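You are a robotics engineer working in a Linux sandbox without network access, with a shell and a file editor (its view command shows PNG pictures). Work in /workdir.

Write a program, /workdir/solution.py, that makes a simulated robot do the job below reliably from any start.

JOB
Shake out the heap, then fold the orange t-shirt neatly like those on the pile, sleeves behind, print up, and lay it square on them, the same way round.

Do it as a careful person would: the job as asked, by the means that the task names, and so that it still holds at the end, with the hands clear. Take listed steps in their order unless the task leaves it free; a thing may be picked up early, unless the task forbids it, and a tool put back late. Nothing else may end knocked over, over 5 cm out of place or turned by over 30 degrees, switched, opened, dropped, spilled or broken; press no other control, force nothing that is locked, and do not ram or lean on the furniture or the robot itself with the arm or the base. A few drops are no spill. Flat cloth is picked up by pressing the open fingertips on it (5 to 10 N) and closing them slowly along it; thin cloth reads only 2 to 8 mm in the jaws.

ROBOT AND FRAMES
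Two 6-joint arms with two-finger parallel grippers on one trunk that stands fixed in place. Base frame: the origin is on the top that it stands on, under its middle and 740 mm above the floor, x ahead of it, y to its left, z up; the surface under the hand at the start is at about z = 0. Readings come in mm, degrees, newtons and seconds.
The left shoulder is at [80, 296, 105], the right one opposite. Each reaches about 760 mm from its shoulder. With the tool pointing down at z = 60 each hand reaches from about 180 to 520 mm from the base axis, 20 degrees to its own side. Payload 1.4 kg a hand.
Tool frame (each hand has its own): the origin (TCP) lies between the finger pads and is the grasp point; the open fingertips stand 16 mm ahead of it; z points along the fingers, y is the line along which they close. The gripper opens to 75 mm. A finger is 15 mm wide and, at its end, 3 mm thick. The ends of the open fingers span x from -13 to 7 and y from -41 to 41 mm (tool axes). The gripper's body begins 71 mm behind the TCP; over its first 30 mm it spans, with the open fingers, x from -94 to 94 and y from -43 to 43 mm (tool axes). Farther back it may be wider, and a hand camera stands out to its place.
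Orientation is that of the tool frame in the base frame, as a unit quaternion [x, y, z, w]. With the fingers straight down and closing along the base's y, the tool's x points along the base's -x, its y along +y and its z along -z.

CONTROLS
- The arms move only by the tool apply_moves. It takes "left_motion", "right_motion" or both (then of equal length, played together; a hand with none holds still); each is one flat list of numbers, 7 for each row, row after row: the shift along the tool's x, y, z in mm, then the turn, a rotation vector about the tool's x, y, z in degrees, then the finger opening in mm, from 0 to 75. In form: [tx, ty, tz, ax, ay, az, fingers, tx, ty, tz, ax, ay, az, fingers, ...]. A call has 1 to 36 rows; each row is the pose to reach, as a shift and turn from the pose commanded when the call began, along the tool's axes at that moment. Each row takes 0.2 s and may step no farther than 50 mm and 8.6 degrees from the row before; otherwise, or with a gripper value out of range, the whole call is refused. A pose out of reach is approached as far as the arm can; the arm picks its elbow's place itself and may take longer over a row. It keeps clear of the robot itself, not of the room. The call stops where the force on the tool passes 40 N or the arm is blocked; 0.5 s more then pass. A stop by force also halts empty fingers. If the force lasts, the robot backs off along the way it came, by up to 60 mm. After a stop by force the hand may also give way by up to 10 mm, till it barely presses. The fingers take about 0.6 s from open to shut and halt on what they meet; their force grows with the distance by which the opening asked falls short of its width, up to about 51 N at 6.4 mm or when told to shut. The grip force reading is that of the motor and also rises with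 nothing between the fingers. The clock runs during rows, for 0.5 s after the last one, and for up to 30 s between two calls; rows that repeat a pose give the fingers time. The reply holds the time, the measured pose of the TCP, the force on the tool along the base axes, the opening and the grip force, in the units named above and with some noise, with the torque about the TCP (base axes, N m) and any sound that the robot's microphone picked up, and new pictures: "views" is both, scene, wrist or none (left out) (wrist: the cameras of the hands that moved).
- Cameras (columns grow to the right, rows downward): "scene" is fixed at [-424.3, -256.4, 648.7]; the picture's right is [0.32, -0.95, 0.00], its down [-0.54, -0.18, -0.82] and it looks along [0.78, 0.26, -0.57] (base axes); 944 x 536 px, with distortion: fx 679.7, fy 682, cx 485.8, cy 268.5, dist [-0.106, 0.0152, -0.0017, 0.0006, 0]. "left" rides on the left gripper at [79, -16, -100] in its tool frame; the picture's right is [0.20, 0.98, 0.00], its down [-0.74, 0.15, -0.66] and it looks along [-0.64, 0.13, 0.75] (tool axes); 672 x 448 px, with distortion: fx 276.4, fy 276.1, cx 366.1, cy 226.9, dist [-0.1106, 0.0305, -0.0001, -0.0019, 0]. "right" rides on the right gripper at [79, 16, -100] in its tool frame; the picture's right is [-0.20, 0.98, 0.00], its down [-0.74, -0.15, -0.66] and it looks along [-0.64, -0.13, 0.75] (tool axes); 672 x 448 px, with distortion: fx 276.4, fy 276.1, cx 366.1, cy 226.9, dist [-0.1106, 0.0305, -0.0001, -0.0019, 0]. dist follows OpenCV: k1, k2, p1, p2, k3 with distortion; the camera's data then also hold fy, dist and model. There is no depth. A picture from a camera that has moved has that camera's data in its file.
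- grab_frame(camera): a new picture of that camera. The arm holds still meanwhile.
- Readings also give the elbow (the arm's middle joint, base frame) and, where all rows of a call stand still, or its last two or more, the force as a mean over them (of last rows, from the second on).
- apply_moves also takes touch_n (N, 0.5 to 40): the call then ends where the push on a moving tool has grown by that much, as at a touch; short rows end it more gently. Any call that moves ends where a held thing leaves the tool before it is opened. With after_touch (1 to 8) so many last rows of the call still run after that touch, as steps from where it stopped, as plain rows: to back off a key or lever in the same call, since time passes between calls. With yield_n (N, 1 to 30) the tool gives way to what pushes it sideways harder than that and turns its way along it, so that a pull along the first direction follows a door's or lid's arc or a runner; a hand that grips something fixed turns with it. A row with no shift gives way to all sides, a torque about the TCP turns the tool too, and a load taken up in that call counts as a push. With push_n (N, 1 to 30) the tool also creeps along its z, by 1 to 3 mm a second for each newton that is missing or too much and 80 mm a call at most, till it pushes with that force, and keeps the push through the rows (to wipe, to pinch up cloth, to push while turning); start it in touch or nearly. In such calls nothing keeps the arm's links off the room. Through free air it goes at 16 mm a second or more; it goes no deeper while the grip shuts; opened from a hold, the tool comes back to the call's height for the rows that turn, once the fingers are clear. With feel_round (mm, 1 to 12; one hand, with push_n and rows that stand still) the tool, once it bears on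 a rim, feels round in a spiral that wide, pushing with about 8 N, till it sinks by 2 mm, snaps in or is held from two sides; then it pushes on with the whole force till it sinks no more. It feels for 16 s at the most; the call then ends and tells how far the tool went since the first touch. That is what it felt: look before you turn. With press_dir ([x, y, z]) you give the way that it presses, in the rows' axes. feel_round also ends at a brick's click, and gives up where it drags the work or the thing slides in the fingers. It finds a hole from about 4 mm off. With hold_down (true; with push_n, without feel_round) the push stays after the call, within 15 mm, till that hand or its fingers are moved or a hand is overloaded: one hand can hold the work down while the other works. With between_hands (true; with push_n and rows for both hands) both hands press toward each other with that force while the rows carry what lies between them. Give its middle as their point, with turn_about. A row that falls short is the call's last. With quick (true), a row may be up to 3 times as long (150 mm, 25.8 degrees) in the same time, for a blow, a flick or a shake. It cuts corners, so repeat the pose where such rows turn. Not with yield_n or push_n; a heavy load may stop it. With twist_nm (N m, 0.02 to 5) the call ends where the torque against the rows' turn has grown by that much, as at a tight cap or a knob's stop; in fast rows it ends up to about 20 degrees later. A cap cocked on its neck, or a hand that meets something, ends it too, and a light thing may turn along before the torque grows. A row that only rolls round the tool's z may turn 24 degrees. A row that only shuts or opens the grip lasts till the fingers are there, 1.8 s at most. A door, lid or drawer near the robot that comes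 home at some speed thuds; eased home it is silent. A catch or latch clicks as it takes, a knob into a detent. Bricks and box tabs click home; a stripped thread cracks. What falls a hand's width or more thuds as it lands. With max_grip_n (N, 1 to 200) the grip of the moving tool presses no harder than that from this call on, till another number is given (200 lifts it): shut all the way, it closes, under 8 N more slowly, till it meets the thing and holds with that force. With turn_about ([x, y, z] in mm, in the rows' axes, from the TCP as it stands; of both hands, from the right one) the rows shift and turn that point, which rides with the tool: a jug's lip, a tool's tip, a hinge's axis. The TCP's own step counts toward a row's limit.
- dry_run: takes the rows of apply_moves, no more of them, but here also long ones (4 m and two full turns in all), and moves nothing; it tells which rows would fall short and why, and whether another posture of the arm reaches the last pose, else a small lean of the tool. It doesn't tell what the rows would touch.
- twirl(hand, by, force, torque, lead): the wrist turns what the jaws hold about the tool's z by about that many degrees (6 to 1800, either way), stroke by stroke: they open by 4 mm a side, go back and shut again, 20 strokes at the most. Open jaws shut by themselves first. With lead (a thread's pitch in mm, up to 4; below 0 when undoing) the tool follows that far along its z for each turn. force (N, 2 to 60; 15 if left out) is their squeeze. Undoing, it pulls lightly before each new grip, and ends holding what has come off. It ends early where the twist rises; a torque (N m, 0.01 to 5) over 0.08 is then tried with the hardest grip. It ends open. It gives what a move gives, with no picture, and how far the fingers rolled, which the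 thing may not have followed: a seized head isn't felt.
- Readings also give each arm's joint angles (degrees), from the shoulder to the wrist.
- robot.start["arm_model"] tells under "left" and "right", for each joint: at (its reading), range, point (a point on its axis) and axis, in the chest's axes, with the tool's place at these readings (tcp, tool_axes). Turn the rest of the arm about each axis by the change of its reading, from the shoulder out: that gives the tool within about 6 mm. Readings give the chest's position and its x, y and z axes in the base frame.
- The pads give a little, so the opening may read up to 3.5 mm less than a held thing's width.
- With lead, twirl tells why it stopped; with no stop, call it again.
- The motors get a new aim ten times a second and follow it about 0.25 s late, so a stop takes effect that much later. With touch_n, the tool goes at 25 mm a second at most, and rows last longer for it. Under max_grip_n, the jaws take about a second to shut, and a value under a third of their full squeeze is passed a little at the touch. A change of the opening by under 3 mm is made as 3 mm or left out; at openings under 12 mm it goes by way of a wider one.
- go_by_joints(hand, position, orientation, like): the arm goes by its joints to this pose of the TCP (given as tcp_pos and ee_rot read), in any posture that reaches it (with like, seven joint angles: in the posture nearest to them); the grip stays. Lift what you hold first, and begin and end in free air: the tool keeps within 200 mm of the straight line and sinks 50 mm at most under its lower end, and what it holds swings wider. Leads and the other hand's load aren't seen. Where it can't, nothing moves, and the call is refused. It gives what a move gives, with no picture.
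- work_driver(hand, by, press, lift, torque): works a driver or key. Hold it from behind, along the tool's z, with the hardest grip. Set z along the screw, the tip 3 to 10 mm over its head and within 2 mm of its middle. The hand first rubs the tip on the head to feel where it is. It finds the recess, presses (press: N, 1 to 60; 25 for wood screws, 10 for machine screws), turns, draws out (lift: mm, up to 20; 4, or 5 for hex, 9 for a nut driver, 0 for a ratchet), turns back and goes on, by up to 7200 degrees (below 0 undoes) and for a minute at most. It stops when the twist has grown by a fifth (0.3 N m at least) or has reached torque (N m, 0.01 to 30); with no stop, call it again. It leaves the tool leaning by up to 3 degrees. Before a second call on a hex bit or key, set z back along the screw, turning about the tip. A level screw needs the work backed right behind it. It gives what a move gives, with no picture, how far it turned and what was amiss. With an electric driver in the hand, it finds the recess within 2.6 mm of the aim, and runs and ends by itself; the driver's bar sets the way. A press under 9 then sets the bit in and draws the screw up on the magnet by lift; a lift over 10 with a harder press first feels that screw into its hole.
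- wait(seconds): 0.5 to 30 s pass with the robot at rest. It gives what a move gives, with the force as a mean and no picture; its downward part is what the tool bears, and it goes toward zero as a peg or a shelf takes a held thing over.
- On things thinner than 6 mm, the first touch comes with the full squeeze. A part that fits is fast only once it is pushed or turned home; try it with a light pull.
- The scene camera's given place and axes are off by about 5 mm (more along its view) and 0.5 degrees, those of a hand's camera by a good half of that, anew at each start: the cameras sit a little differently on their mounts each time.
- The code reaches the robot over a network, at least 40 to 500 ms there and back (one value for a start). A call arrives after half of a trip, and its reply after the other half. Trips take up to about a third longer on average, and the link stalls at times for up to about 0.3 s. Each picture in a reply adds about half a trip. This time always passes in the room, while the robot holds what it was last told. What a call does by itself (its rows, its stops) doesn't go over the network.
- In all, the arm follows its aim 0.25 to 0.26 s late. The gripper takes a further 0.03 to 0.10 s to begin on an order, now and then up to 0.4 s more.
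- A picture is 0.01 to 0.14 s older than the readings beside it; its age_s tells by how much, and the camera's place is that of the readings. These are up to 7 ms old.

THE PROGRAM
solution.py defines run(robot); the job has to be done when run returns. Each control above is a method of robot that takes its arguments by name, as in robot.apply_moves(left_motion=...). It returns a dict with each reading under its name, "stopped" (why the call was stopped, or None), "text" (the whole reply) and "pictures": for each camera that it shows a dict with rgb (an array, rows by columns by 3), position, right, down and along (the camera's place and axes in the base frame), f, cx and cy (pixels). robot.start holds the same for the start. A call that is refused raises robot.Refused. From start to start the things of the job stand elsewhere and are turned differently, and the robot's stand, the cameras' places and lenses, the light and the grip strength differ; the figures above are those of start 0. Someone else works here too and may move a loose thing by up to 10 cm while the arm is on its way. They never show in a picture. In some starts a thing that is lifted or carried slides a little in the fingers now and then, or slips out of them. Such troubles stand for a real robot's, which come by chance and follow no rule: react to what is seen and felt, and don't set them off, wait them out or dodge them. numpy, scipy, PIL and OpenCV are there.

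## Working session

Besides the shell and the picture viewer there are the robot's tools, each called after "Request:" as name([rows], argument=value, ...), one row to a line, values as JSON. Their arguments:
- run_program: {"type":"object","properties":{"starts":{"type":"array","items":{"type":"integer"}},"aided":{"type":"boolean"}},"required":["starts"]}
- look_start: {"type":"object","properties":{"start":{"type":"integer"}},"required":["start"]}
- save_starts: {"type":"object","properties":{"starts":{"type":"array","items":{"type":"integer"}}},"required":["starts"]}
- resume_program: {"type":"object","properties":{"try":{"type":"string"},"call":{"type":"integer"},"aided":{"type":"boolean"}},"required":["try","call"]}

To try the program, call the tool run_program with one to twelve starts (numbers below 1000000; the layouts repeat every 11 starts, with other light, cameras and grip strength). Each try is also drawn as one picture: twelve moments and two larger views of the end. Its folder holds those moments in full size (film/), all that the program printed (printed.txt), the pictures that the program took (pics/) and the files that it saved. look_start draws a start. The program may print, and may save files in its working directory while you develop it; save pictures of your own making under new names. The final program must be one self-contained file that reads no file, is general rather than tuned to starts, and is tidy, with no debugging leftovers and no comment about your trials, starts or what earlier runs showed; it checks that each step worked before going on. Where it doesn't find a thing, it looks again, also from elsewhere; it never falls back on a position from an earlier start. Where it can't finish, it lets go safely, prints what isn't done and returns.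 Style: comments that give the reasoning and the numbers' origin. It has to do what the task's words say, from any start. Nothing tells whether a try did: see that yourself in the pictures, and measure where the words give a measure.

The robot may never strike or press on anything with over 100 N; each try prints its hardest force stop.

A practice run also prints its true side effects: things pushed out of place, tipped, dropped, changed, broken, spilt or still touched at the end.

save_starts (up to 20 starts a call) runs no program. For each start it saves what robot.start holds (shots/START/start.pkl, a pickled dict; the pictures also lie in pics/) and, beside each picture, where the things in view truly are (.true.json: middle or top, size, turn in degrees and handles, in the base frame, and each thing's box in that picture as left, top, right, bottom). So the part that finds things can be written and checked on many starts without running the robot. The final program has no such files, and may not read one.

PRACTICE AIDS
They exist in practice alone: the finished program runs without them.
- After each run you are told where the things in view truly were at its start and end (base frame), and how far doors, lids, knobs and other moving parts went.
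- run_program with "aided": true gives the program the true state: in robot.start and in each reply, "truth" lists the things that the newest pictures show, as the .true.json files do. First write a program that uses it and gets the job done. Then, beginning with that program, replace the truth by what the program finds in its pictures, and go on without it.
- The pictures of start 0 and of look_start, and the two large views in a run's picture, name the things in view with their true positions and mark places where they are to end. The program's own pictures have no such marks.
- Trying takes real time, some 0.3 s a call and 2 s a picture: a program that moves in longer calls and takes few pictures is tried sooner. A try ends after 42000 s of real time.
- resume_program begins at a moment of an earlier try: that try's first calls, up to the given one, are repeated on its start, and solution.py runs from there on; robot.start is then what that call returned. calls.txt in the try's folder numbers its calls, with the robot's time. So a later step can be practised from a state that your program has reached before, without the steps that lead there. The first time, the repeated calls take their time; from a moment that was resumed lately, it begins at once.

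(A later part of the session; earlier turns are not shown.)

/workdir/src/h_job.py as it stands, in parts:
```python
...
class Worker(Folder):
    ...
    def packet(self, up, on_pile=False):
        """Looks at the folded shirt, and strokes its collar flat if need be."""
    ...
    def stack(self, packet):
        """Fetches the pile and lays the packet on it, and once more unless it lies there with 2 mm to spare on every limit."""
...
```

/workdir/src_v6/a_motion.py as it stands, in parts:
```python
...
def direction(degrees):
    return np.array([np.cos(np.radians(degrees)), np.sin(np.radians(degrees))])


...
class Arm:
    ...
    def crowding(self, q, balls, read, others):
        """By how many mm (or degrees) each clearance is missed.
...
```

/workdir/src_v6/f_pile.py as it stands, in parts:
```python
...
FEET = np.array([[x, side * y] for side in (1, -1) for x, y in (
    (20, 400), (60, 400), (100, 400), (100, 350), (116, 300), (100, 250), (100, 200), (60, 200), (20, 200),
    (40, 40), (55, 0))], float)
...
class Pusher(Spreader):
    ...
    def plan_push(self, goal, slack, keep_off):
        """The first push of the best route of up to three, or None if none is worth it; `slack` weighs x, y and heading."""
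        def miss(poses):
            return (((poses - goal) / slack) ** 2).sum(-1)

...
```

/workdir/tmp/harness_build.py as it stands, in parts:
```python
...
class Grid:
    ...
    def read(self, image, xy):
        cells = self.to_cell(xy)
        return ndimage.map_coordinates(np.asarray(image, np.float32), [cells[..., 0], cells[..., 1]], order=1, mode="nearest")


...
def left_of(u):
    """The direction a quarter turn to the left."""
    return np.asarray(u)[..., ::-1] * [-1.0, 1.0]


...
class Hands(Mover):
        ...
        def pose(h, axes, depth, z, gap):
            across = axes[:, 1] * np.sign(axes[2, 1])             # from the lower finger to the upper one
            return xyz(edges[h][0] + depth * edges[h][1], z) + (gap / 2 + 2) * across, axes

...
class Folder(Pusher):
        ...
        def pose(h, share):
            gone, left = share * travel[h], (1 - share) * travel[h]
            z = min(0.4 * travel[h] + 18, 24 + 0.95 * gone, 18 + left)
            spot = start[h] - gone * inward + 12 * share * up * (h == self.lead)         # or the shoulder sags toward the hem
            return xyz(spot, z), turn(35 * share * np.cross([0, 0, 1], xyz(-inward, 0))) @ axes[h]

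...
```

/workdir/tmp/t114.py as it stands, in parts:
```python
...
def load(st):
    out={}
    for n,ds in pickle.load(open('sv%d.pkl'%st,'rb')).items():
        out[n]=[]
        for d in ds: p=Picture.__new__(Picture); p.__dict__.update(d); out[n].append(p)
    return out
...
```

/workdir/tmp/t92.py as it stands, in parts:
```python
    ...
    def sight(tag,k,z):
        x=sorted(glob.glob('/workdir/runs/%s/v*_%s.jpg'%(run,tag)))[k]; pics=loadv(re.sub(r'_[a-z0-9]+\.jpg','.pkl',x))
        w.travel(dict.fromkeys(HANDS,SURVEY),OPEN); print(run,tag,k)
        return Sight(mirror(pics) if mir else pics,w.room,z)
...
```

```bash
cd /workdir; cat src/c_look.py
```

```text
# ---------------------------------------------------------------- the shirt from above

TABLE = Grid((-40, 470), (-480, 480), 2.0)

# The shirt's top edge from shoulder to shoulder, measured on it lying flat: mm along and across.
YOKE = np.array([[np.interp(abs(b), [0, 30, 50, 58, 115], [-15, -11, 0, -8, -38]), b] for b in range(-105, 106, 7)])


def biggest(mask):
    labels, count = ndimage.label(mask)
    return labels == 1 + np.bincount(labels.ravel())[1:].argmax() if count else mask


def left_of(u):
    """The direction a quarter turn to the left."""
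    return np.asarray(u)[..., ::-1] * [-1.0, 1.0]


def redness(picture, points):
    """About 0 on wood and 1 on the orange cloth; NaN where the picture can't tell."""
    logs = picture.sample(picture.logs(), points)
    tint = blur(chroma(logs), 0.7) - picture.wood
    # The cloth exceeds the wood by 0.35 in log(R/G) and 0.22 in log(G/B); clipped red leaves the second.
    score = np.where(logs[..., 0] < np.log(246), tint[..., 0] / 0.35, np.maximum(tint[..., 0] / 0.35, tint[..., 1] / 0.22))
    grey = (tint.sum(-1) < -0.22) & ~morph(tint.sum(-1) < -0.6, cv2.MORPH_DILATE, 3)        # the robot, or a wall
    grey = morph(morph(grey, cv2.MORPH_OPEN, 2), cv2.MORPH_DILATE, 1)
    return np.where((picture.sample(picture.free, points) > 0) & ~grey, score, np.nan)


def blueness(picture, points):
    """Over 0.5 on the pile's top, which exceeds the wood by 0.75 in log(B/R); the robot and the walls reach 0.5."""
    logs = picture.sample(picture.logs(), points)
    excess = (picture.wood - blur(chroma(logs), 0.7)).sum(-1) + 0.15 * (logs[..., 2] > np.log(250))
    return np.where(picture.sample(picture.free, points) > 0, excess - 0.08, np.nan)


class Sight:
    """A shirt's outline, put together from several pictures, as if it all lay at the height z."""

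    def __init__(self, pictures, room, z=3.0, grid=TABLE, colour=redness):
        self.grid, self.pictures, self.z = grid, pictures, z
        x, y = grid.xy[..., 0], grid.xy[..., 1]
        # Raised cloth hides table behind it, so a spot is cloth only if no camera sees wood there.
        scores = np.array([colour(p, grid.at(z)) for p in pictures])
        score = np.fmin.reduce(scores)
        nearest = ndimage.distance_transform_edt(np.isnan(score), return_distances=False, return_indices=True)
        on_table = (x < room.far + 5) & (y < room.left + 15) & (y > room.right - 15)
        cloth = morph((score[tuple(nearest)] > 0.5) & on_table, cv2.MORPH_OPEN, 1)
        self.mask = ndimage.binary_fill_holes(biggest(morph(cloth, cv2.MORPH_CLOSE, 2)))
        self.area = self.mask.sum() * grid.cell ** 2
        if self.area < 4000:
            raise Trouble("the %s is not to be seen on the table" % ("orange shirt" if colour is redness else "pile"))
        self.centre = grid.xy[self.mask].mean(0)
        contour = max(cv2.findContours(self.mask.astype(np.uint8), cv2.RETR_EXTERNAL, cv2.CHAIN_APPROX_NONE)[0], key=len)
        self.outline = grid.to_xy(contour[:, 0, ::-1])
        # Seen only from more than 45 degrees aside, a raised edge seems as far out of its place as it is high.
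        steep = [np.linalg.norm(self.outline - p.place[:2], axis=1) < p.place[2] - z for p in pictures]
        self.unseen = self.outline[~(np.isfinite(scores[:, contour[:, 0, 1], contour[:, 0, 0]]) & steep).any(0)]
        self.depth = grid.cell * (ndimage.distance_transform_edt(self.mask) - ndimage.distance_transform_edt(~self.mask))

    def inward(self, point, radius=35.0):
        """The way into the cloth from a point on its outline."""
        near = self.mask & (np.linalg.norm(self.grid.xy - point, axis=-1) < radius)
        return unit(self.grid.xy[near].mean(0) - point) if near.any() else unit(self.centre - point)

    def farthest(self, way):
        return self.outline[(self.outline @ way).argmax()]

    def fill(self, points):
        """The share of cloth within 30 mm: a half on a straight edge, a quarter at a square corner."""
        patch = disc(30 / self.grid.cell).astype(np.float32)
        return self.grid.read(cv2.filter2D(self.mask.astype(np.float32), -1, patch / patch.sum()), np.asarray(points))

    def corner(self, merit):
        """The point of the outline with the best merit (mm); a square corner gets 25 mm more than an edge."""
        return self.outline[(merit - 100 * self.fill(self.outline)).argmax()]

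    def ends(self):
        """The two points of the outline that lie farthest apart, the one to the left first."""
        some = self.outline[::2]
        i, j = np.unravel_index(np.linalg.norm(some[:, None] - some, axis=-1).argmax(), (len(some),) * 2)
        return (some[i], some[j]) if some[i][1] > some[j][1] else (some[j], some[i])

    def border(self, start, way):
        """Where the cloth ends for good, going from this point in this direction."""
        ray = start + np.arange(0, 400.0)[:, None] * way
        on = np.flatnonzero(self.grid.read(self.depth, ray) > 0)
        if not len(on):
            raise Trouble("the cloth is not where it should be")
        return ray[on[-1]]

    def misfit(self, points):
        """The mean distance of rows of points from the outline; no point counts for more than 12 mm."""
        return np.minimum(np.abs(self.grid.read(self.depth, points)), 12).mean(-1)

    def yoke(self, toward, shape=YOKE):
        """The middle between the collar's tips, the way that the collar points, and the misfit."""
        best = np.array([*self.farthest(toward), heading(toward)])
        for reach_mm, reach_deg in ((84, 20), (8, 4)):
            poses = best + np.array(list(itertools.product(*[np.linspace(-r, r, n) for r, n in (
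                (reach_mm, 29), (reach_mm, 29), (reach_deg, 9))])))
            along = direction(poses[:, 2]).T[:, None]
            misfit = self.misfit(poses[:, None, :2] + shape[:, :1] * along + shape[:, 1:] * left_of(along))
            best = poses[misfit.argmin()]
        return best[:2], direction(best[2]), misfit.min()

    def hem(self):
        """The best straight end with two square corners: its middle, outward way, width and misfit."""
        best = (None, None, 0.0, 12.0)
        for u in direction(np.arange(0, 360, 2)).T:
            a, b = self.outline @ u, self.outline @ left_of(u)
            edge = np.median(a[a > a.max() - 16])
            flanks = b[(a < edge - 25) & (a > edge - 70)]
            if len(flanks) and 190 < np.ptp(flanks) < 305:
                low, high = np.median(flanks[flanks < flanks.min() + 16]), np.median(flanks[flanks > flanks.max() - 16])
                shape = [(edge, t) for t in np.linspace(low + 20, high - 20, 14)]
                shape += [(edge - t, side) for t in (22, 36, 50, 64) for side in (low, high)]
                misfit = self.misfit(np.array(shape) @ [u, left_of(u)])
                if misfit < best[3]:
                    best = (edge * u + (low + high) / 2 * left_of(u), u, high - low, misfit)
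        return best

    def emblem(self):
        """The middle and the area of the print, which is about three times as bright in blue as the cloth."""
        points, pale = self.grid.at(self.z), []
        for p in self.pictures:
            blue, seen = p.sample(p.logs()[..., 2], points), self.mask & (p.sample(p.free, points) > 0)
            if seen.sum() > 500:
                pale.append(np.where(seen, blue - np.median(blue[seen]) > 0.62, np.nan))
        seen = np.isfinite(pale)
        share = np.nansum(pale, 0) / np.maximum(seen.sum(0), 1)
        blob = ndimage.binary_fill_holes(biggest(morph((share > 0.4) & (self.depth > 6), cv2.MORPH_OPEN, 2)))
        return (self.grid.xy[blob].mean(0) if blob.any() else None), blob.sum() * self.grid.cell ** 2


class Box:
    """The smallest rectangle round a folded shirt; `up` is that side's way which is nearest to the given one."""

    def __init__(self, sight, up=None):
        xy = sight.grid.xy[sight.mask]

        def bounds(u):
            return np.percentile(xy @ np.array([u, left_of(u)]).T, [1, 99], axis=0)

        ways = direction((0 if up is None else heading(up)) + np.arange(-45, 45, 1.0)).T
        self.up = min(ways, key=lambda u: np.prod(np.ptp(bounds(u), axis=0)))
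        if up is None:
            # The shoulders slope, so the outline stays farthest from the corners at the collar's end.
            ways = direction(heading(self.up) + np.arange(0, 360, 90)).T
            self.up = min(ways, key=lambda u: sum(sight.grid.read(sight.depth, np.array(
                [[bounds(u)[1, 0], b] for b in bounds(u)[:, 1]]) @ [u, left_of(u)])))
        low, high = bounds(self.up)
        self.centre, self.size = (low + high) / 2 @ [self.up, left_of(self.up)], (high - low) / 0.98 + 3
        self.fill = sight.area / np.prod(self.size)

    def corners(self):
        return self.centre + np.array([[-1, -1], [-1, 1], [1, 1], [1, -1]]) * self.size / 2 @ [self.up, left_of(self.up)]


def table_ends(pictures, grid, axis):
    """The coordinates along this axis at which most pictures show a straight edge, or none shows wood.

    Colour alone won't do, since wooden furniture may stand next to the table."""
    points, steps, foreign, seen = grid.at(0), 0, 0, 10
    for p in pictures:
        logs = p.sample(p.logs(), points)
        pile = morph(morph(blueness(p, points) > 0.6, cv2.MORPH_OPEN, 5), cv2.MORPH_DILATE, 8)
        clear = (p.sample(p.free, points) > 0) & ~pile
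        clear = np.roll(clear, 2, axis) & np.roll(clear, -2, axis)
        step = np.abs(np.roll(logs, 2, axis) - np.roll(logs, -2, axis)).max(-1) > 0.12
        steps, seen = steps + (clear & step).sum(1 - axis), seen + clear.sum(1 - axis)
        foreign = foreign + (clear & ~bare_wood(p, grid)[1] & (logs[..., 0] < np.log(250))).sum(1 - axis)
    return grid.xy[..., axis].mean(1 - axis)[(steps > 0.66 * seen) | (foreign > 0.85 * seen) | (seen < 25)]


def measure_room(pictures, room):
    """Sets the room's bounds at the table's first edges beyond the arms; an edge is felt 4 mm before its middle."""
    x = table_ends(pictures, Grid((300, 600), (-400, 400), 3.0), 0)
    room.far = x[x > 340].min(initial=600) + 4
    y = table_ends(pictures, Grid((130, room.far - 12), (-900, 900), 3.0), 1)
    room.left, room.right = y[y > 380].min(initial=900) + 4, y[y < -380].max(initial=-900) - 4
```

```bash
cd /workdir; cat src/f_pile.py src/h_job.py
```

```text
# ---------------------------------------------------------------- the pile

PILE_TOP = 41.0             # two folded shirts, from the parallax of their top
LOAD_OUTLINE = 58.0         # the height of the orange shirt's outline when it lies on them

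# The pushes to choose from: the course from the pile's heading, the length, and the turn on the way.
# Two fingertips 80 mm apart can steer the pile round a radius of 130 mm; 230 mm leaves a reserve.
PUSHES = np.array([(side, length, share * min(np.degrees(length / 230), 34))
                   for side in range(0, 360, 90) for length in range(25, 400, 15) for share in np.linspace(-1, 1, 7)])

# Points round the robot's foot plates, its shoulders' columns and its mast.
FEET = np.array([[x, side * y] for side in (1, -1) for x, y in (
    (20, 400), (60, 400), (100, 400), (100, 350), (116, 300), (100, 250), (100, 200), (60, 200), (20, 200),
    (40, 40), (55, 0))], float)


def along_arcs(pose, push, share=1.0):
    """Where these shares of these pushes take a pose (x, y, heading)."""
    side, length, bend = push[..., 0], share * push[..., 1], share * push[..., 2]
    chord, course = length * np.sinc(bend / 360.0), np.radians(pose[..., 2] + side + bend / 2)
    return np.stack([pose[..., 0] + chord * np.cos(course), pose[..., 1] + chord * np.sin(course), pose[..., 2] + bend], -1)


class Pusher(Spreader):
    """Finds the pile, and slides it over the table with the open fingertips against its lowest shirt."""

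    pile = None         # its pose when it was last seen
    half = None         # half its length and width
    load = None         # once the orange shirt hides the pile: its pose less the pile's

    def floor(self, spot):
        if self.half is None:
            return 0.0
        up = direction(self.pile[2])
        outside = (np.abs([up, left_of(up)] @ (spot - self.pile[:2])) - self.half).max()
        return 0.0 if outside > 45 else PILE_TOP if outside < -25 else None

    def find_pile(self, guess):
        """Looks for the pile near the guessed pose, and then elsewhere."""
        up = direction(guess[2]) if len(guess) > 2 else None
        # A folded shirt is rounded, and its outline from above lies about two thirds up.
        colour, z = (blueness, PILE_TOP - 9) if self.load is None else (redness, LOAD_OUTLINE)
        for sight in self.search(guess[:2], z, colour):
            box = Box(sight, up)
            show_box(self, sight, box, 'pile', z)  #D
            if box.fill > 0.8 and 140 < box.size.min() and box.size.max() < 240:
                pose = np.r_[box.centre, wrap(heading(box.up))]
                if self.load is None:
                    # The collar's low tips hardly count in the outline, which puts its middle 7 mm back.
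                    self.pile, self.half = pose + xyz(7 * box.up, 0), box.size / 2 + [6, 3]
                else:
                    self.pile = pose - self.load
                return
        raise Trouble("the pile is not to be seen")

    def cramped(self, poses, sides, keep_off):
        """By how much the pile, or the hand behind it, lacks room or reach along each row of poses."""
        room, xy = self.room, poses[..., :2]
        up, course = (np.moveaxis(direction(poses[..., 2] + turned), 0, -1) for turned in (0, sides[:, None]))
        tips = xy - (self.half[sides.astype(int) // 90 % 2, None, None] + 7) * course
        # Upright, the hand's body stands 100 mm back from its fingertips, and 56 mm to each side.
        body, body_size = tips - 100 * course, 56 * np.abs(left_of(course))
        size = self.half[0] * np.abs(up) + self.half[1] * np.abs(left_of(up))
        high, low = np.maximum(xy + size, body + body_size), np.minimum(xy - size, body - body_size)
        misses = [high[..., 0] + 12 - room.far, high[..., 1] + 15 - room.left, room.right + 15 - low[..., 1], -45 - tips[..., 0]]
        for point in np.vstack([FEET, keep_off]):
            misses.append(np.minimum(self.half[0] - np.abs(((point - xy) * up).sum(-1)),
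                                     self.half[1] - np.abs(((point - xy) * left_of(up)).sum(-1))) + 6)
        radii = np.array([np.linalg.norm(tips - self.arms[h].base, axis=-1) for h in HANDS])
        return np.maximum(np.max(misses, 0).max(1), np.maximum(165 - radii, radii - 550).max(2).min(0))

    def push_postures(self, pose, push):
        """The worst cost, the hand and the postures for one push, from 22 mm short of the pile on."""
        poses = np.vstack([along_arcs(pose, np.array([push[0], -22, 0])),
                           along_arcs(pose, push, np.linspace(0, 1, 2 + int(push[1] / 60)))])
        courses, found = poses[:, 2] + push[0], []
        tips = poses[:, :2] - (self.half[int(push[0]) // 90 % 2] + 7) * direction(courses).T
        # The fingers lean toward the pile, so that only their tips touch it, and more so under the orange shirt,
        # which may overhang. Their backs slope by 20 degrees.
        more = 0 if self.load is None else 9
        for h, (face, lean) in itertools.product(HANDS, ((180, -15 - more), (0, 35 + more))):
            outward = heading(tips[0] - self.arms[h].base)
            roll = wrap(courses[0] + face - outward)
            if abs(roll) > 135 or np.linalg.norm(tips - self.arms[h].base, axis=1).max() > 560:
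                continue
            q = {OTHER[h]: PARKED, h: low_posture(h, outward, roll)}
            path, worst = [], 0.0
            for tip, course in zip(tips, courses):
                axes, upright = tool(course + face, lean), tool(course + face, lean - 15 * np.sign(lean))

                def task(tcp, now):
                    # The tips lie level and square to the course; the lean may go, but by 15 degrees at most.
                    across = now[:, :, 1] @ np.array([xyz(direction(course), 0), [0, 0, 1]]).T
                    return np.hstack([reach(xyz(tip, 10), axes, (0, 0.15, 0))(tcp, now), 200 * across,
                                      np.maximum(turn_between(upright, now)[:, 1:2] * np.sign(lean), 0)])

                q, cost = self.solve({h: task}, q)
                path, worst = path + [q], max(worst, cost)
            found.append((worst, h, path))
        return min(found, key=lambda f: f[0], default=(np.inf, None, None))

    def plan_push(self, goal, slack, keep_off):
        """The first push of the best route of up to three, or None if none is worth it; `slack` weighs x, y and heading."""
        def miss(poses):
            return (((poses - goal) / slack) ** 2).sum(-1)

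        effort = 1.6 + PUSHES[:, 1] / 500 + (PUSHES[:, 2] / 35) ** 2
        poses, spent, routes, found = self.pile[None], np.zeros(1), np.zeros((1, 0), int), []
        for depth in range(3):
            ends, costs = along_arcs(poses[:, None], PUSHES), spent[:, None] + effort
            # All first and second pushes are followed up, but only the promising last ones.
            order = np.argsort(costs + miss(ends) * (depth == 2), axis=None)[:40000 if depth == 2 else None]
            before, push = np.unravel_index(order, costs.shape)
            # The pile may start in a tight place; then it only must not get tighter.
            tight = [self.cramped(along_arcs(poses[before, None], PUSHES[push, None], shares), PUSHES[push, 0], keep_off)
                     for shares in (np.linspace(0, 1, 7), np.zeros(1))]
            free = tight[0] <= np.clip(tight[1], 0, 8 * (depth == 0)) + 1
            poses, spent, routes = ends[before, push][free], costs[before, push][free], np.c_[routes[before], push][free]
            found += [((spent + miss(poses))[i], routes[i]) for i in np.argsort(spent + miss(poses))[:3000]]
            distinct = np.unique(np.round(poses / [14, 14, 5]), axis=0, return_index=True)[1]
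            poses, spent, routes = poses[distinct], spent[distinct], routes[distinct]
        strains, least, best = {}, miss(self.pile), None

        def strain(pose, push):
            """What an awkward posture adds to the effort: as much as a further push where a clearance is 6 mm short."""
            key = tuple(np.round(np.r_[pose, push] / [25, 25, 8, 1, 40, 10]))            # near pushes fare alike
            if key not in strains and len(strains) < 150:
                cost = self.push_postures(pose, push)[0]
                strains[key] = (cost / 220) ** 2 if cost < 900 else np.inf
            return strains.get(key, np.inf)

        for cost, route in sorted(found, key=lambda f: f[0]):
            for pose, push in zip(itertools.accumulate(PUSHES[route], along_arcs, initial=self.pile), PUSHES[route]):
                cost += strain(pose, push) if cost < least else 0
            if cost < least:
                least, best = cost, PUSHES[route[0]]
                log('  push plan', *PUSHES[route], '%.1f' % cost, len(strains))  #D
        return best

    def push(self, push):
        _, h, path = self.push_postures(self.pile, push)
        arm, course = self.arms[h], direction(self.pile[2] + push[0])

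        def beside(q, way, back, z):
            return {h: (xyz(arm.tip(q)[:2] - back * way, z), arm.orientation(q)), "pace": 0.6}

        self.travel(self.postures({h: beside(path[0][h], course, 12, 130)[h]}, path[0]), OPEN)
        # The tips feel for the table and then keep 4 mm over it: the lowest shirt is 20 mm thick, with rounded sides.
        # Should they come down on its edge, they try farther back.
        for back in (6, 30):
            stopped = self.move(*[beside(path[0][h], course, back, z) for z in (40, 14)],
                                {**beside(path[0][h], course, back, -4), "rows": 2})
            level = arm.tip(self.joints(h))[2]
            log('level', level)  #D
            if not stopped and level < 12:
                self.move(*[{**beside(q[h], course, 0, level + 4), "pace": 0.35} for q in path])
                break
            self.anchor()
        shots(self, 'push')  #D
        self.anchor()
        self.go(*[beside(arm.q, direction(heading(course) + push[2]), 24, z) for z in (max(arm.tip()[2], 16), 130)])

    def slide(self, goal, slack, keep_off=np.zeros((0, 2))):
        """Slides the pile to the goal, and looks after each push where it has got to. Returns the mm and degrees left."""
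        for _ in range(9):
            goal = np.array([*goal[:2], self.pile[2] + wrap(goal[2] - self.pile[2])])
            push = self.plan_push(goal, slack, keep_off) if np.linalg.norm((self.pile - goal) / slack) > 1.5 else None
            if push is None:
                break
            log('  expect', along_arcs(self.pile, push))  #D
            self.push(push)
            self.find_pile(along_arcs(self.pile, push))
        log('SLID', self.pile, 'goal', goal)  #D
        return np.linalg.norm((self.pile - goal)[:2]), abs(wrap(self.pile[2] - goal[2]))


# ---------------------------------------------------------------- the job

# The shirt is handled between the arms. Both hands can lay it on the pile only there, too, so the pile is
# slid in for that and back afterwards. Places are (x, y toward the leading hand's side).
STACKING, WAITING, READY, ASIDE, BEYOND = np.array([[278.0, 200], [295, 400], [170, -70], [250, -130], [230, 625]])


class Worker(Folder):
    """Takes the steps in their order, and starts afresh from the heap where one of them went wrong."""

    home = None         # the pose in which the pile is to be left

    def place(self, spot):
        return spot * [1, SIDE[self.lead]]

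    def insist(self, step):
        """Looks and tries again where the fingers took nothing."""
        for self.misses in range(3):
            try:
                return step()
            except Missed:
                log('MISSED')  #D
                continue
        raise Trouble("the fingers keep missing the cloth")

    def check_pile(self):
        """Looks at the bare pile afresh. If someone has moved it meanwhile, it is to end moved as much."""
        before, self.load = self.pile, None
        self.find_pile(before)
        if np.linalg.norm((self.pile - before)[:2]) > 35:
            self.home = self.home + self.pile - before
            log('PILE MOVED', self.pile - before)  #D

    def set_aside(self, spot):
        """Puts the shirt down in a heap at this place."""
        sight = self.find_shirt()
        h = self.take(sight, sight.corner(-np.linalg.norm(sight.outline - spot, axis=1)))
        self.hoist(h, spot)
        self.go(*[{h: self.natural(h, spot, z), "pace": 0.7} for z in (300, 60)])
        self.release([h])

    def make_room(self):
        """Slides the pile out from between the arms, if it is there, after taking the shirt off it and out of its way."""
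        side = SIDE[self.lead]
        if abs(self.pile[1]) > WAITING[1] - 50:
            return
        in_the_way = side * (self.find_shirt().centre[1] - self.pile[1]) > 150
        self.insist(lambda: self.set_aside(self.place(BEYOND if in_the_way else ASIDE)))
        self.load = None
        self.find_pile(self.pile)
        if self.slide([*self.place(WAITING), self.home[2]], np.array([20, 12, 20]))[0] > 70:
            raise Trouble("the pile could not be slid out of the way")

    def packet(self, up, on_pile=False):
        """Looks at the folded shirt, and strokes its collar flat if need be."""
        for strokes_left in (2, 1, 0):
            sight = self.inspect(self.pile[:2], LOAD_OUTLINE, redness) if on_pile else self.survey(20)
            packet = Packet(sight, up, 2 * self.half + [0, 6])          # the pile's rounded sides make it look 6 mm narrower
            if not (packet.hooded and strokes_left):
                return packet
            self.brush(packet, PILE_TOP * on_pile)

    def fold(self):
        """Folds the shirt, and leaves it turned so that both hands can take it by its sides. Returns the packet."""
        side = SIDE[self.lead]
        # Each pinch gathers some cloth: the fold comes up to 10 mm inside the place where the fingers took it.
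        self.insist(lambda: self.lay_crosswise(self.shake_out(), self.half[1] + 6, self.half[1] + 2))
        self.insist(lambda: self.fold_near_side(Strip(self.survey(8), side)))
        self.insist(lambda: self.fold_in_half(Strip(self.survey(10), side)))
        self.insist(lambda: self.swing_round(self.packet(direction(-90 * side)).checked(), self.place(READY)))
        return self.packet(direction(-45 * side)).checked()

    def pile_shows(self, sight):
        """Whether more of the pile is seen than a shirt within 25 mm of its edges leaves bare; someone may have moved it."""
        try:
            return Sight(sight.pictures, self.room, PILE_TOP, sight.grid, blueness).area > 25 * 2 * self.half[0]
        except Trouble:
            return False

    def stack(self, packet):
        """Fetches the pile and lays the packet on it, and once more unless it lies there with 2 mm to spare on every limit."""
        self.check_pile()
        self.slide([*self.place(STACKING), 0], np.array([12, 22, 9]), packet.corners())
        self.insist(lambda: self.carry(self.packet(packet.up).checked()))
        up = direction(self.pile[2])
        for again in (True, False):
            packet = self.packet(up, on_pile=True)
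            extent = np.percentile((packet.sight.outline - self.pile[:2]) @ np.array([up, left_of(up)]).T, [1, 99], axis=0)
            self.load = np.r_[packet.centre - self.pile[:2], wrap(heading(packet.up) - self.pile[2])]
            log('STACK load', self.load, 'edges', (np.abs(extent) - self.half - [0, 3]).ravel(), packet.fault, packet.excess)  #D
            if self.pile_shows(packet.sight):
                raise Trouble("the pile is not under the folded shirt")
            square = np.abs(np.abs(extent) - self.half - [0, 3]).max() < 23 and abs(self.load[2]) < 14
            smooth = packet.print_area > 2600           # a pleat would hide more of the print
            if square and smooth and not packet.fault and np.abs(packet.excess).max() < 23:
                return
            if not again or packet.fill < 0.8:
                raise Trouble(packet.fault or "the folded shirt does not lie smooth and square on the pile")
            self.insist(lambda: self.carry(self.packet(up, on_pile=True), PILE_TOP))

    def slide_home(self):
        """Returns whether the pile is back, within the stated 50 mm and 30 degrees less the cameras' error."""
        shift, turned = self.slide(self.home, np.array([14, 14, 8]))
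        return shift < 38 and turned < 22

    def look_round(self):
        pictures = self.settle_in()
        try:
            guess = Sight(pictures, self.room, PILE_TOP, Grid((-60, 470), (-800, 800), 4.0), blueness).centre
        except Trouble:
            guess = self.place(WAITING)
        self.find_pile(guess)
        self.home = self.pile

    def work(self):
        self.look_round()
        while True:
            try:
                self.make_room()
                self.stack(self.fold())
                back = self.slide_home()
                self.packet(direction(self.pile[2]), on_pile=True).checked()
                break
            except Trouble as trouble:
                log('REDO', traceback.format_exc().splitlines()[-1])  #D
                if self.reply["time"] > PATIENCE - 200:         # too late to get the shirt flat again
                    raise
                print("Starting afresh:", trouble)
                self.put_down()
        if not back:
            raise Trouble("the pile is not quite back in its place")

    def leave(self):
        """After a failure: puts the shirt down and, if it can, the pile back."""
        self.put_down()
        if self.home is not None and not self.slide_home():
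            raise Trouble("the pile could not be slid back")


def run(robot):
    worker = Worker(robot)
    for step in (worker.work, worker.leave):
        try:
            step()
            break
        except (Trouble, robot.Refused) as trouble:
            print("Not done:", trouble)
    worker.anchor()
    worker.move({**dict.fromkeys(HANDS, PARKED), "grip": OPEN})
```

```bash
cd /workdir; cat tmp/t113.py; echo ------; cat tmp/t114.py; echo ------; cat tmp/lv.py; echo -----; cat tmp/rec.py; echo -----; cat dev/mk.sh dev/mkh.sh; echo ----; cat dev/e27.py; echo ----; cat dev/harness.py
```

```text
from rec import *
st=int(sys.argv[1]); r=Rec(st); w=r.w; tiles=[]; keep={}
for n,ps in r.surveys():
    try: s=Sight(ps,w.room)
    except Trouble: continue
    keep[n]=ps
    big=Sight.__new__(Sight); big.grid=Grid((0,470),(-380,380),2.7); big.pictures=ps; im=mosaic(big,3)
    for p in s.outline[::2]: cv2.circle(im,tuple(int(round(v)) for v in big.grid.to_cell(p)[::-1]),0,(0,255,0))
    hem,down,wd,mis=s.hem(); e=s.ends()
    cv2.putText(im,'%d a%.0f e%.0f h%.1f w%.0f'%(n,s.area/1000,np.linalg.norm(e[0]-e[1]),mis,wd),(3,14),0,.5,(0,255,255),1); tiles.append(im)
pickle.dump({n:[p.__dict__ for p in ps] for n,ps in keep.items()},open('sv%d.pkl'%st,'wb'))
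while len(tiles)%7: tiles.append(tiles[0]*0)
cv2.imwrite('/workdir/tmp/m%d.jpg'%st,np.vstack([np.hstack(tiles[i:i+7]) for i in range(0,len(tiles),7)]))
------
from rec import *
def load(st):
    out={}
    for n,ds in pickle.load(open('sv%d.pkl'%st,'rb')).items():
        out[n]=[]
        for d in ds: p=Picture.__new__(Picture); p.__dict__.update(d); out[n].append(p)
    return out
if __name__=='__main__':
    V=load(100)
    for p in V[508][:2]:
        print(p.hand,'wood',np.round(p.wood,2).tolist())
        for name,pt in (('cloth',(330,0)),('cloth',(280,60)),('cloth',(280,-60)),('cloth',(380,50)),('near',(150,0)),('wood',(330,200)),('wood',(330,-200)),('wood',(80,100)),('wood',(80,-100))):
            g=Grid((pt[0]-10,pt[0]+10),(pt[1]-10,pt[1]+10),2.); rgb=p.sample(p.rgb,g.at(3)).reshape(-1,3).mean(0); L=np.log(rgb+4)
            print('  ',name,pt,rgb.round(),np.round(L[:2]-L[1:]-p.wood,2).tolist(),'%.2f'%np.nanmean(redness(p,g.at(3))))
    cv2.imwrite('m.jpg',np.hstack([p.rgb[...,::-1] for p in V[508][:2]]))
------
import os,time,sys,glob,re,ast; ns={}
exec(open('/workdir/tmp/harness_build.py').read(),ns); globals().update(ns)
def loadv(path):
    out=[]
    for d in pickle.load(open(path,'rb')):
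        p=Picture.__new__(Picture); p.__dict__.update(d); p.rgb=cv2.imdecode(d['rgb'],1); p.free=cv2.imdecode(d['free'],0); out.append(p)
    return out
def room_of(run):
    r=Room(); m=re.search(r'calib (\S+) (\S+) (\S+)',open(run+'/log.txt').read())
    r.far,r.left,r.right=map(float,m.groups()) if m else (444,460,-740); return r
def truths(run):
    out={}; t=None
    for l in open(run+'/log.txt'):
        if '   truth' in l:
            try: t=ast.literal_eval(l[l.index('{'):])
            except Exception: pass
        m=re.match(r'\s+view (\d+) (\S+)',l)
        if m: out[int(m.group(1))]=(m.group(2),t)
    return out
-----
from lv import *
from fake import Fake
import json
for k in ('show','shots','show_box','log'): ns[k]=lambda *a,**k: None
class Rec:
    def __init__(s,st):
        s.d='/workdir/runs/039_start%d/pics/'%st; s.f=Fake(ns,st); s.w=w=Worker(s.f); s.f.room=w.room
        s.files=sorted(glob.glob(s.d+'*.png')); cache='/workdir/tmp/cal%d.pkl'%st
        if os.path.exists(cache):
            room,arms,w.wood,w.eyes,w.lead=pickle.load(open(cache,'rb')); w.room.__dict__.update(room)
            for h in HANDS: w.arms[h].__dict__.update(arms[h])
            return
        pics=[w.picture(c,dd) for c,dd in s.f.start['pictures'].items()]
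        for q,fs in zip((*LOOKOUTS,SURVEY),(s.files[3:5],s.files[5:7],s.files[7:9])): pics+=s.pictures(fs,q)
        pics.append(w.picture('scene',s.data(s.files[9])))
        for c in (*HANDS,'scene'):
            own=[p for p in pics if (p.hand or 'scene')==c]; w.wood[c]=wood_colour(own)
            for p in own: p.wood=w.wood[c]
        glare={h:np.mean([(p.rgb[...,0]>250)[p.free>0].mean() for p in pics if p.hand==h]) for h in HANDS}
        w.eyes=[h for h in HANDS if glare[h]<max(.55,min(glare.values())+.01)]
        n=calibrate(pics,w.arms); measure_room(pics,w.room); w.lead='left' if w.room.left>-w.room.right else 'right'
        print(st,'matches',n,glare,w.room.far,w.room.left,w.room.right,{h:w.arms[h].offset for h in HANDS})
        pickle.dump((w.room.__dict__,{h:{k:getattr(w.arms[h],k) for k in ('offset','shift','mount_turn','mount_shift')} for h in HANDS},w.wood,w.eyes,w.lead),open(cache,'wb'))
    def data(s,f):
        d=json.load(open(f[:-3]+'json')); d['rgb']=cv2.imread(f)[...,::-1].copy(); return d
    def pictures(s,fs,seed=SURVEY,idle=PARKED):
        D={f.split('_')[-1][:-4]:s.data(f) for f in fs}
        for h in HANDS:
            s.f.q[h]=idle.copy()
            if h not in D: continue
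            a=s.w.arms[h]; d=D[h]; R=Rotation.from_matrix(np.stack([d['right'],d['down'],d['along']],1)@a.lens_axes.T).as_matrix(); p=np.array(d['position'])-R@a.lens_at
            out=heading(p[:2]-a.base); best=None
            for sd in [seed]+[np.array([-SIDE[h]*out,-20,100,80,90,r]) for r in (-90,0,90)]:
                s.f.q[h]=np.array(sd,float); 
                import io,contextlib
                with contextlib.redirect_stdout(io.StringIO()): s.f.ik(h,p,R)
                t,A,_=a.read_pose(s.f.q[h]); e=np.linalg.norm(t[0]-p)+np.linalg.norm(turn_between(R,A[0]))
                if best is None or e<best[0]: best=(e,s.f.q[h].copy())
                if e<.5: break
            s.f.q[h]=best[1]
        s.w.reply=s.f.reply()
        return [s.w.picture(h,D[h]) for h in D]
    def surveys(s):
        num=lambda f:int(os.path.basename(f)[:3]); F=[f for f in s.files if num(f)>15 and 'scene' not in f]
        for i,f in enumerate(F[:-1]):
            if f.endswith('left.png') and F[i+1].endswith('right.png') and num(F[i+1])==num(f)+1:
                ps=s.pictures(F[i:i+2]); j=i+2
                while j<len(F) and j<i+4 and num(F[j])-num(F[j-1])<=4 and not (j+1<len(F) and num(F[j+1])==num(F[j])+1): ps+=s.pictures([F[j]]); j+=1
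                yield num(f),ps
-----
#!/bin/bash
# mk.sh experiment-file | final
cd /workdir
if [ "$1" = final ]; then cat src/[a-z]_*.py | grep -v '#D$' > solution.py
else ( echo 'import os; os.environ["OPENBLAS_NUM_THREADS"]="1"; os.environ["OMP_NUM_THREADS"]="1"'; cat src/[a-z]_*.py dev/harness.py $@ ) > solution.py; fi
python3 -m py_compile solution.py && wc -l solution.py
#!/bin/bash
cd /workdir; ( echo 'import os; os.environ["OPENBLAS_NUM_THREADS"]="1"; os.environ["OMP_NUM_THREADS"]="1"'; cat src/[a-z]_*.py dev/harness.py dev/e26.py ) > tmp/harness_build.py; python3 -m py_compile tmp/harness_build.py
----
LIMIT, HARD = 25000, 30000
def experiment(spy):
    w = resume(spy, '/workdir/runs/036_start%d/state.pkl' % START)
    w.half = np.array([97.9, 87.5]); side = -1
    m = re.search(r'goal \[ *(\S+) +(\S+) +(\S+) *\]', [l for l in open('/workdir/runs/036_start%d/log.txt' % START) if l.startswith('SLID')][-1])
    w.pile = w.home = np.array([float(v) for v in m.groups()])
    w.insist(lambda: w.swing_round(w.packet(direction(-90 * side)).checked(), w.place(READY)))
    w.stack(w.packet(direction(-45 * side)).checked())
----


# ================================================================ development harness
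import os, pickle, time, traceback, re
START = int(re.search(r'start(\d+)', os.getcwd()).group(1)) if re.search(r'start(\d+)', os.getcwd()) else -1
T0 = time.time()
np.set_printoptions(suppress=True, linewidth=170, precision=1)
def log(*a):
    with open('log.txt', 'a') as f: print(*a, file=f)
class Spy:
    def __init__(s, robot): s.r, s.start, s.Refused, s.n, s.truth = robot, robot.start, robot.Refused, 0, None; s.things = ''
    def __getattr__(s, name):
        def call(**kw):
            if time.time() - T0 > HARD: raise SystemError('hard limit')
            r = getattr(s.r, name)(**kw); s.n += 1
            if name != 'grab_frame':
                rows = max([len(kw.get(h + '_motion', ())) // 7 for h in HANDS])
                log('#%d %s %d rows t=%.1f wall=%.0f %s' % (s.n, name[:5], rows, r.get('time', -1), time.time() - T0, r.get('stopped') or ''),
                    *['| %s %s F%s o%.1f g%.0f' % (h[0], np.round(r[h + '_tcp_pos']), np.round(r[h + '_ft_force']), r[h + '_opening'], r[h + '_grip_force']) for h in HANDS if h + '_motion' in kw],
                    *[k for k in r if ' hand ' in k or 'sound' in k or 'heard' in k])
            if r.get('truth') and name == 'grab_frame': s.things = [(t['name'].split()[1], t['centre'][:2], t.get('yaw', -90) + 90) for t in r['truth'] if 'shirt' in t['name']]
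            for t in (r.get("truth") or [] if name == "grab_frame" else []):
                if 'orange' in t['name']:
                    s.truth = t
                    log('#%d   truth' % s.n, {k: t[k] for k in t if k in ('own_corners', 'neck', 'lies_open', 'top_z', 'size', 'yaw')})
            return r
        return call
def mosaic(sight, z=3):
    pts = sight.grid.at(z); acc = 0; ws = 1e-6
    for p in sight.pictures:
        w = (p.sample(p.free, pts) > 0) * (p.place[2] / np.linalg.norm(pts - p.place, axis=-1)) ** 12
        acc = acc + w[..., None] * p.sample(p.rgb, pts); ws = ws + w
    return np.ascontiguousarray((acc / ws[..., None]).astype(np.uint8)[..., ::-1])
COUNT = [0]
def show(sight, tag, marks=(), lines=(), spy=None, grid=None, z=3):
    COUNT[0] += 1; spy = spy or SPY
    big = Sight.__new__(Sight); big.grid = grid or Grid((0, 470), (-330, 330), 1.0); big.pictures = sight.pictures
    im = mosaic(big, z); px = lambda p: tuple(int(round(v)) for v in big.grid.to_cell(np.asarray(p)[:2])[::-1])
    for p in sight.outline[::4]: cv2.circle(im, px(p), 0, (0, 255, 0))
    for m in marks: cv2.circle(im, px(m), 5, (255, 0, 0), 2)
    for l in lines: cv2.polylines(im, [np.array([px(p) for p in l])], True, (255, 255, 0), 1)
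    if spy and spy.truth and 'own_corners' in spy.truth:
        for n, c in zip(('h', 'h', 's', 's', 'n'), spy.truth['own_corners'] + [spy.truth['neck']]):
            cv2.putText(im, n, np.add(px(c), (-4, 4)), 0, .5, (255, 255, 255), 1)
    cv2.imwrite('v%02d_%s.jpg' % (COUNT[0], tag), im)
    with open('v%02d.pkl' % COUNT[0], 'wb') as f:
        pickle.dump([dict(p.__dict__, rgb=cv2.imencode('.png', p.rgb)[1], free=cv2.imencode('.png', p.free)[1]) for p in sight.pictures], f)
    log('  view', COUNT[0], tag, 'call', spy.n if spy else '', 'area %.0f unseen %d' % (sight.area, len(sight.unseen)))
def save_state(w, pics):
    with open('state.pkl', 'wb') as f:
        pickle.dump((w.room.__dict__, {h: {k: v for k, v in w.arms[h].__dict__.items() if k != 'room'} for h in HANDS}, w.wood, w.eyes, w.lead), f)
    with open('calib.pkl', 'wb') as f: pickle.dump([dict(p.__dict__, rgb=cv2.imencode('.png', p.rgb)[1], free=cv2.imencode('.png', p.free)[1]) for p in pics], f)
def resume(spy, path):
    w = Worker.__new__(Worker); w.robot, w.reply, w.room = spy, spy.start, Room()
    room, arms, *more = pickle.load(open(path, 'rb')); w.room.__dict__.update(room); w.arms = {}
    w.wood = more[0] if more else {(p['hand'] or 'scene'): p['wood'] for p in pickle.load(open('/workdir/runs/017_start%d/calib.pkl' % START, 'rb'))}
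    w.eyes, w.lead = more[1:] if len(more) > 1 else (HANDS, 'right')
    for h in HANDS:
        a = w.arms[h] = Arm.__new__(Arm); a.__dict__.update(arms[h]); a.room = w.room
    w.misses = 0; w.crosswise = False; w.adrift = set(HANDS); w.room.caution = 0.0; w.anchor()
    for h in HANDS:
        w.arms[h].grip = OPEN if w.reply[h + '_opening'] > 15 else 0.0
    return w
real_run = run
def run(robot):
    global SPY
    SPY = Spy(robot)
    try: experiment(SPY); log('FINISHED')
    except Exception:
        log(traceback.format_exc()); print(traceback.format_exc().splitlines()[-1][-120:])
LIMIT = HARD = 1e9
SPY = None
def shots(w, tag, cams=('scene',)):
    for c in cams: cv2.imwrite('h%02d_%s_%s.jpg' % (COUNT[0], tag, c[0]), w.grab(c)['rgb'][..., ::-1])
def show_box(w, s, box, tag, z):
    x, y = box.centre
    log(tag, box.centre, '%.0f' % heading(box.up), box.size, '%.2f' % box.fill, SPY.things if SPY else '')
    show(s, tag, [box.centre + 80 * box.up], [box.corners()], spy=SPY, grid=Grid((x - 200, x + 200), (y - 280, y + 280), 1.0), z=z)
```

```bash
cd /workdir; python3 - <<'EOF'
import re
p='src/f_pile.py'; s=open(p).read()
s=s.replace('''    load = None         # once the orange shirt hides the pile: its pose less the pile's
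''','''    load = None         # once the orange shirt hides the pile: its pose less the pile's
    extent = None       # and its least and greatest coordinates along and across the pile
''')
s=s.replace('''    def push_postures(self, pose, push):
''','''    def crowding(self, poses, goal):
        """A cost for poses that bring the orange shirt near the robot's feet, which it must not end up touching."""
        def gap(pose):
            up = np.moveaxis(direction(pose[..., 2:]), 0, -1)
            feet = np.stack([((FEET - pose[..., None, :2]) * way).sum(-1) for way in (up, left_of(up))], -1)
            return np.maximum(self.extent[0] - feet, feet - self.extent[1]).max(-1).min(-1)

        # A push ends up to 17 mm off its aim, so 24 mm are kept, as long as that takes the pile no more than 30 mm aside.
        return 0.0 if self.load is None else (np.maximum(min(24, gap(goal) + 30) - gap(poses), 0) / 4) ** 2

    def push_postures(self, pose, push):
''')
s=s.replace('''            found += [((spent + miss(poses))[i], routes[i]) for i in np.argsort(spent + miss(poses))[:3000]]
''','''            totals = spent + miss(poses) + self.crowding(poses, goal)
            found += [(totals[i], routes[i]) for i in np.argsort(totals)[:3000]]
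''')
s=s.replace('''        strains, least, best = {}, miss(self.pile), None
''','''        strains, least, best = {}, miss(self.pile) + self.crowding(self.pile, goal), None
''')
s=s.replace('''            push = self.plan_push(goal, slack, keep_off) if np.linalg.norm((self.pile - goal) / slack) > 1.5 else None
''','''            near = np.linalg.norm((self.pile - goal) / slack) < 1.5 and self.crowding(self.pile, goal) < 4
            push = None if near else self.plan_push(goal, slack, keep_off)
''')
open(p,'w').write(s)
p='src/h_job.py'; s=open(p).read()
s=s.replace('''            extent = np.percentile((packet.sight.outline - self.pile[:2]) @ np.array([up, left_of(up)]).T, [1, 99], axis=0)
''','''            self.extent = np.percentile((packet.sight.outline - self.pile[:2]) @ np.array([up, left_of(up)]).T, [1, 99], 0)
''')
s=s.replace("(np.abs(extent) - self.half - [0, 3]).ravel()","(np.abs(self.extent) - self.half - [0, 3]).ravel()")
s=s.replace("np.abs(np.abs(extent) - self.half","np.abs(np.abs(self.extent) - self.half")
open(p,'w').write(s)
EOF
grep -n "def direction" -A3 src/a_motion.py; dev/mkh.sh; for s in 90 91 92 93 94 95 96 97 98 99 100; do python3 - <<EOF
import json,glob
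for t in json.load(open(glob.glob('/workdir/shots/$s/pics/*scene*.true.json')[0])) if True else []:
    pass
d=json.load(open(glob.glob('/workdir/shots/$s/pics/*scene*.true.json')[0]))
d=d if isinstance(d,list) else d.get('things',d)
print($s,[(t['name'][:14],t.get('centre'),t.get('yaw')) for t in d if 'shirt' in t['name'] and 'orange' not in t['name']], open('/workdir/runs/039_start$s/calls.txt').read().splitlines()[-1][:50])
EOF
done; cat tmp/t81.py | head -30; ls runs/039_start100 runs/039_start100/film
```

```text
46:def direction(degrees):
47-    return np.array([np.cos(np.radians(degrees)), np.sin(np.radians(degrees))])
48-
49-
90 [('folded blue t-', [134.0, -521.0, 30.0], -76.0), ('folded grey t-', [141.0, -522.0, 10.0], -79.0)] 310 762.7 s apply_moves
91 [('folded blue t-', [114.0, -507.0, 30.0], -99.0), ('folded grey t-', [117.0, -515.0, 10.0], -102.0)] 518 1259.4 s apply_moves
92 [('folded blue t-', [214.0, -496.0, 30.0], -69.0), ('folded grey t-', [221.0, -496.0, 10.0], -72.0)] 338 878.8 s apply_moves
93 [('folded blue t-', [220.0, -482.0, 30.0], -88.0), ('folded grey t-', [227.0, -488.0, 10.0], -90.0)] 252 682.2 s apply_moves
94 [('folded blue t-', [151.0, -509.0, 30.0], -91.0), ('folded grey t-', [157.0, -516.0, 10.0], -93.0)] 235 631.2 s apply_moves
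95 [('folded blue t-', [131.0, -514.0, 30.0], -84.0), ('folded grey t-', [138.0, -518.0, 10.0], -87.0)] 229 661.3 s apply_moves
96 [('folded blue t-', [184.0, -505.0, 30.0], -87.0), ('folded grey t-', [191.0, -511.0, 10.0], -89.0)] 331 871.3 s apply_moves
97 [('folded blue t-', [219.0, -471.0, 30.0], -95.0), ('folded grey t-', [223.0, -478.0, 10.0], -98.0)] 429 1102.5 s apply_moves
98 [('folded blue t-', [80.0, -512.0, 30.0], -76.0), ('folded grey t-', [87.0, -513.0, 10.0], -78.0)] 490 1412.2 s apply_moves
99 [('folded blue t-', [179.0, -508.0, 30.0], -112.0), ('folded grey t-', [178.0, -517.0, 10.0], -115.0)] 315 801.2 s apply_moves
100 [('folded blue t-', [228.0, -123.0, 30.0], -92.0), ('folded grey t-', [233.0, -130.0, 10.0], -94.0)] 798 2298.6 s apply_moves
from lv import *
from fake import Fake
def worker(run,st):
    f=Fake(ns,0); spy=Spy(f); ns['SPY']=spy; w=Worker(spy)
    room,arms,w.wood,w.eyes,w.lead=pickle.load(open('/workdir/runs/%s/state.pkl'%run,'rb')); w.room.__dict__.update(room); f.room=w.room
    for h in HANDS:
        for k in ('offset','shift','mount_turn','mount_shift'): setattr(w.arms[h],k,arms[h][k])
    for k in ('show','shots','show_box'): ns[k]=lambda *a,**k: None
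    ns['log']=lambda *a: None if str(a[0]).startswith('#') else print('   ',*a,flush=True)
    return w,f
if __name__=='__main__':
    w,f=worker('035_start70',70)
    print({h:w.arms[h].offset for h in HANDS})
    for v in (7,9):
        s=Sight(loadv('/workdir/runs/035_start70/v%02d.pkl'%v),w.room); fl=Flat(s)
        c,g,t=w.side_grasps(fl,128,128); q,c=w.pinch_postures(g,t); print(g,c,q)
        for kind in ('read_pose','true_pose'):
            B={h:getattr(w.arms[h],kind)(q[h])[2][0] for h in HANDS}; r=w.arms['left'].radii
            d=np.linalg.norm(B['left'][:,None]-B['right'],axis=-1)-r[:,None]-r
            print(kind,[(int(i),int(j),round(d[i,j])) for i,j in zip(*np.unravel_index(np.argsort(d,axis=None)[:6],d.shape))])
        print({h:w.arms[h].true_pose(q[h])[2][0].round() for h in HANDS})
runs/039_start100:
calls.txt
film
film.png
pics
printed.txt
solution.py

runs/039_start100/film:
00_0s.png
01_44s.png
02_120s.png
03_217s.png
04_345s.png
05_544s.png
06_760s.png
07_992s.png
08_1235s.png
09_1523s.png
10_1874s.png
11_2299s.png
```

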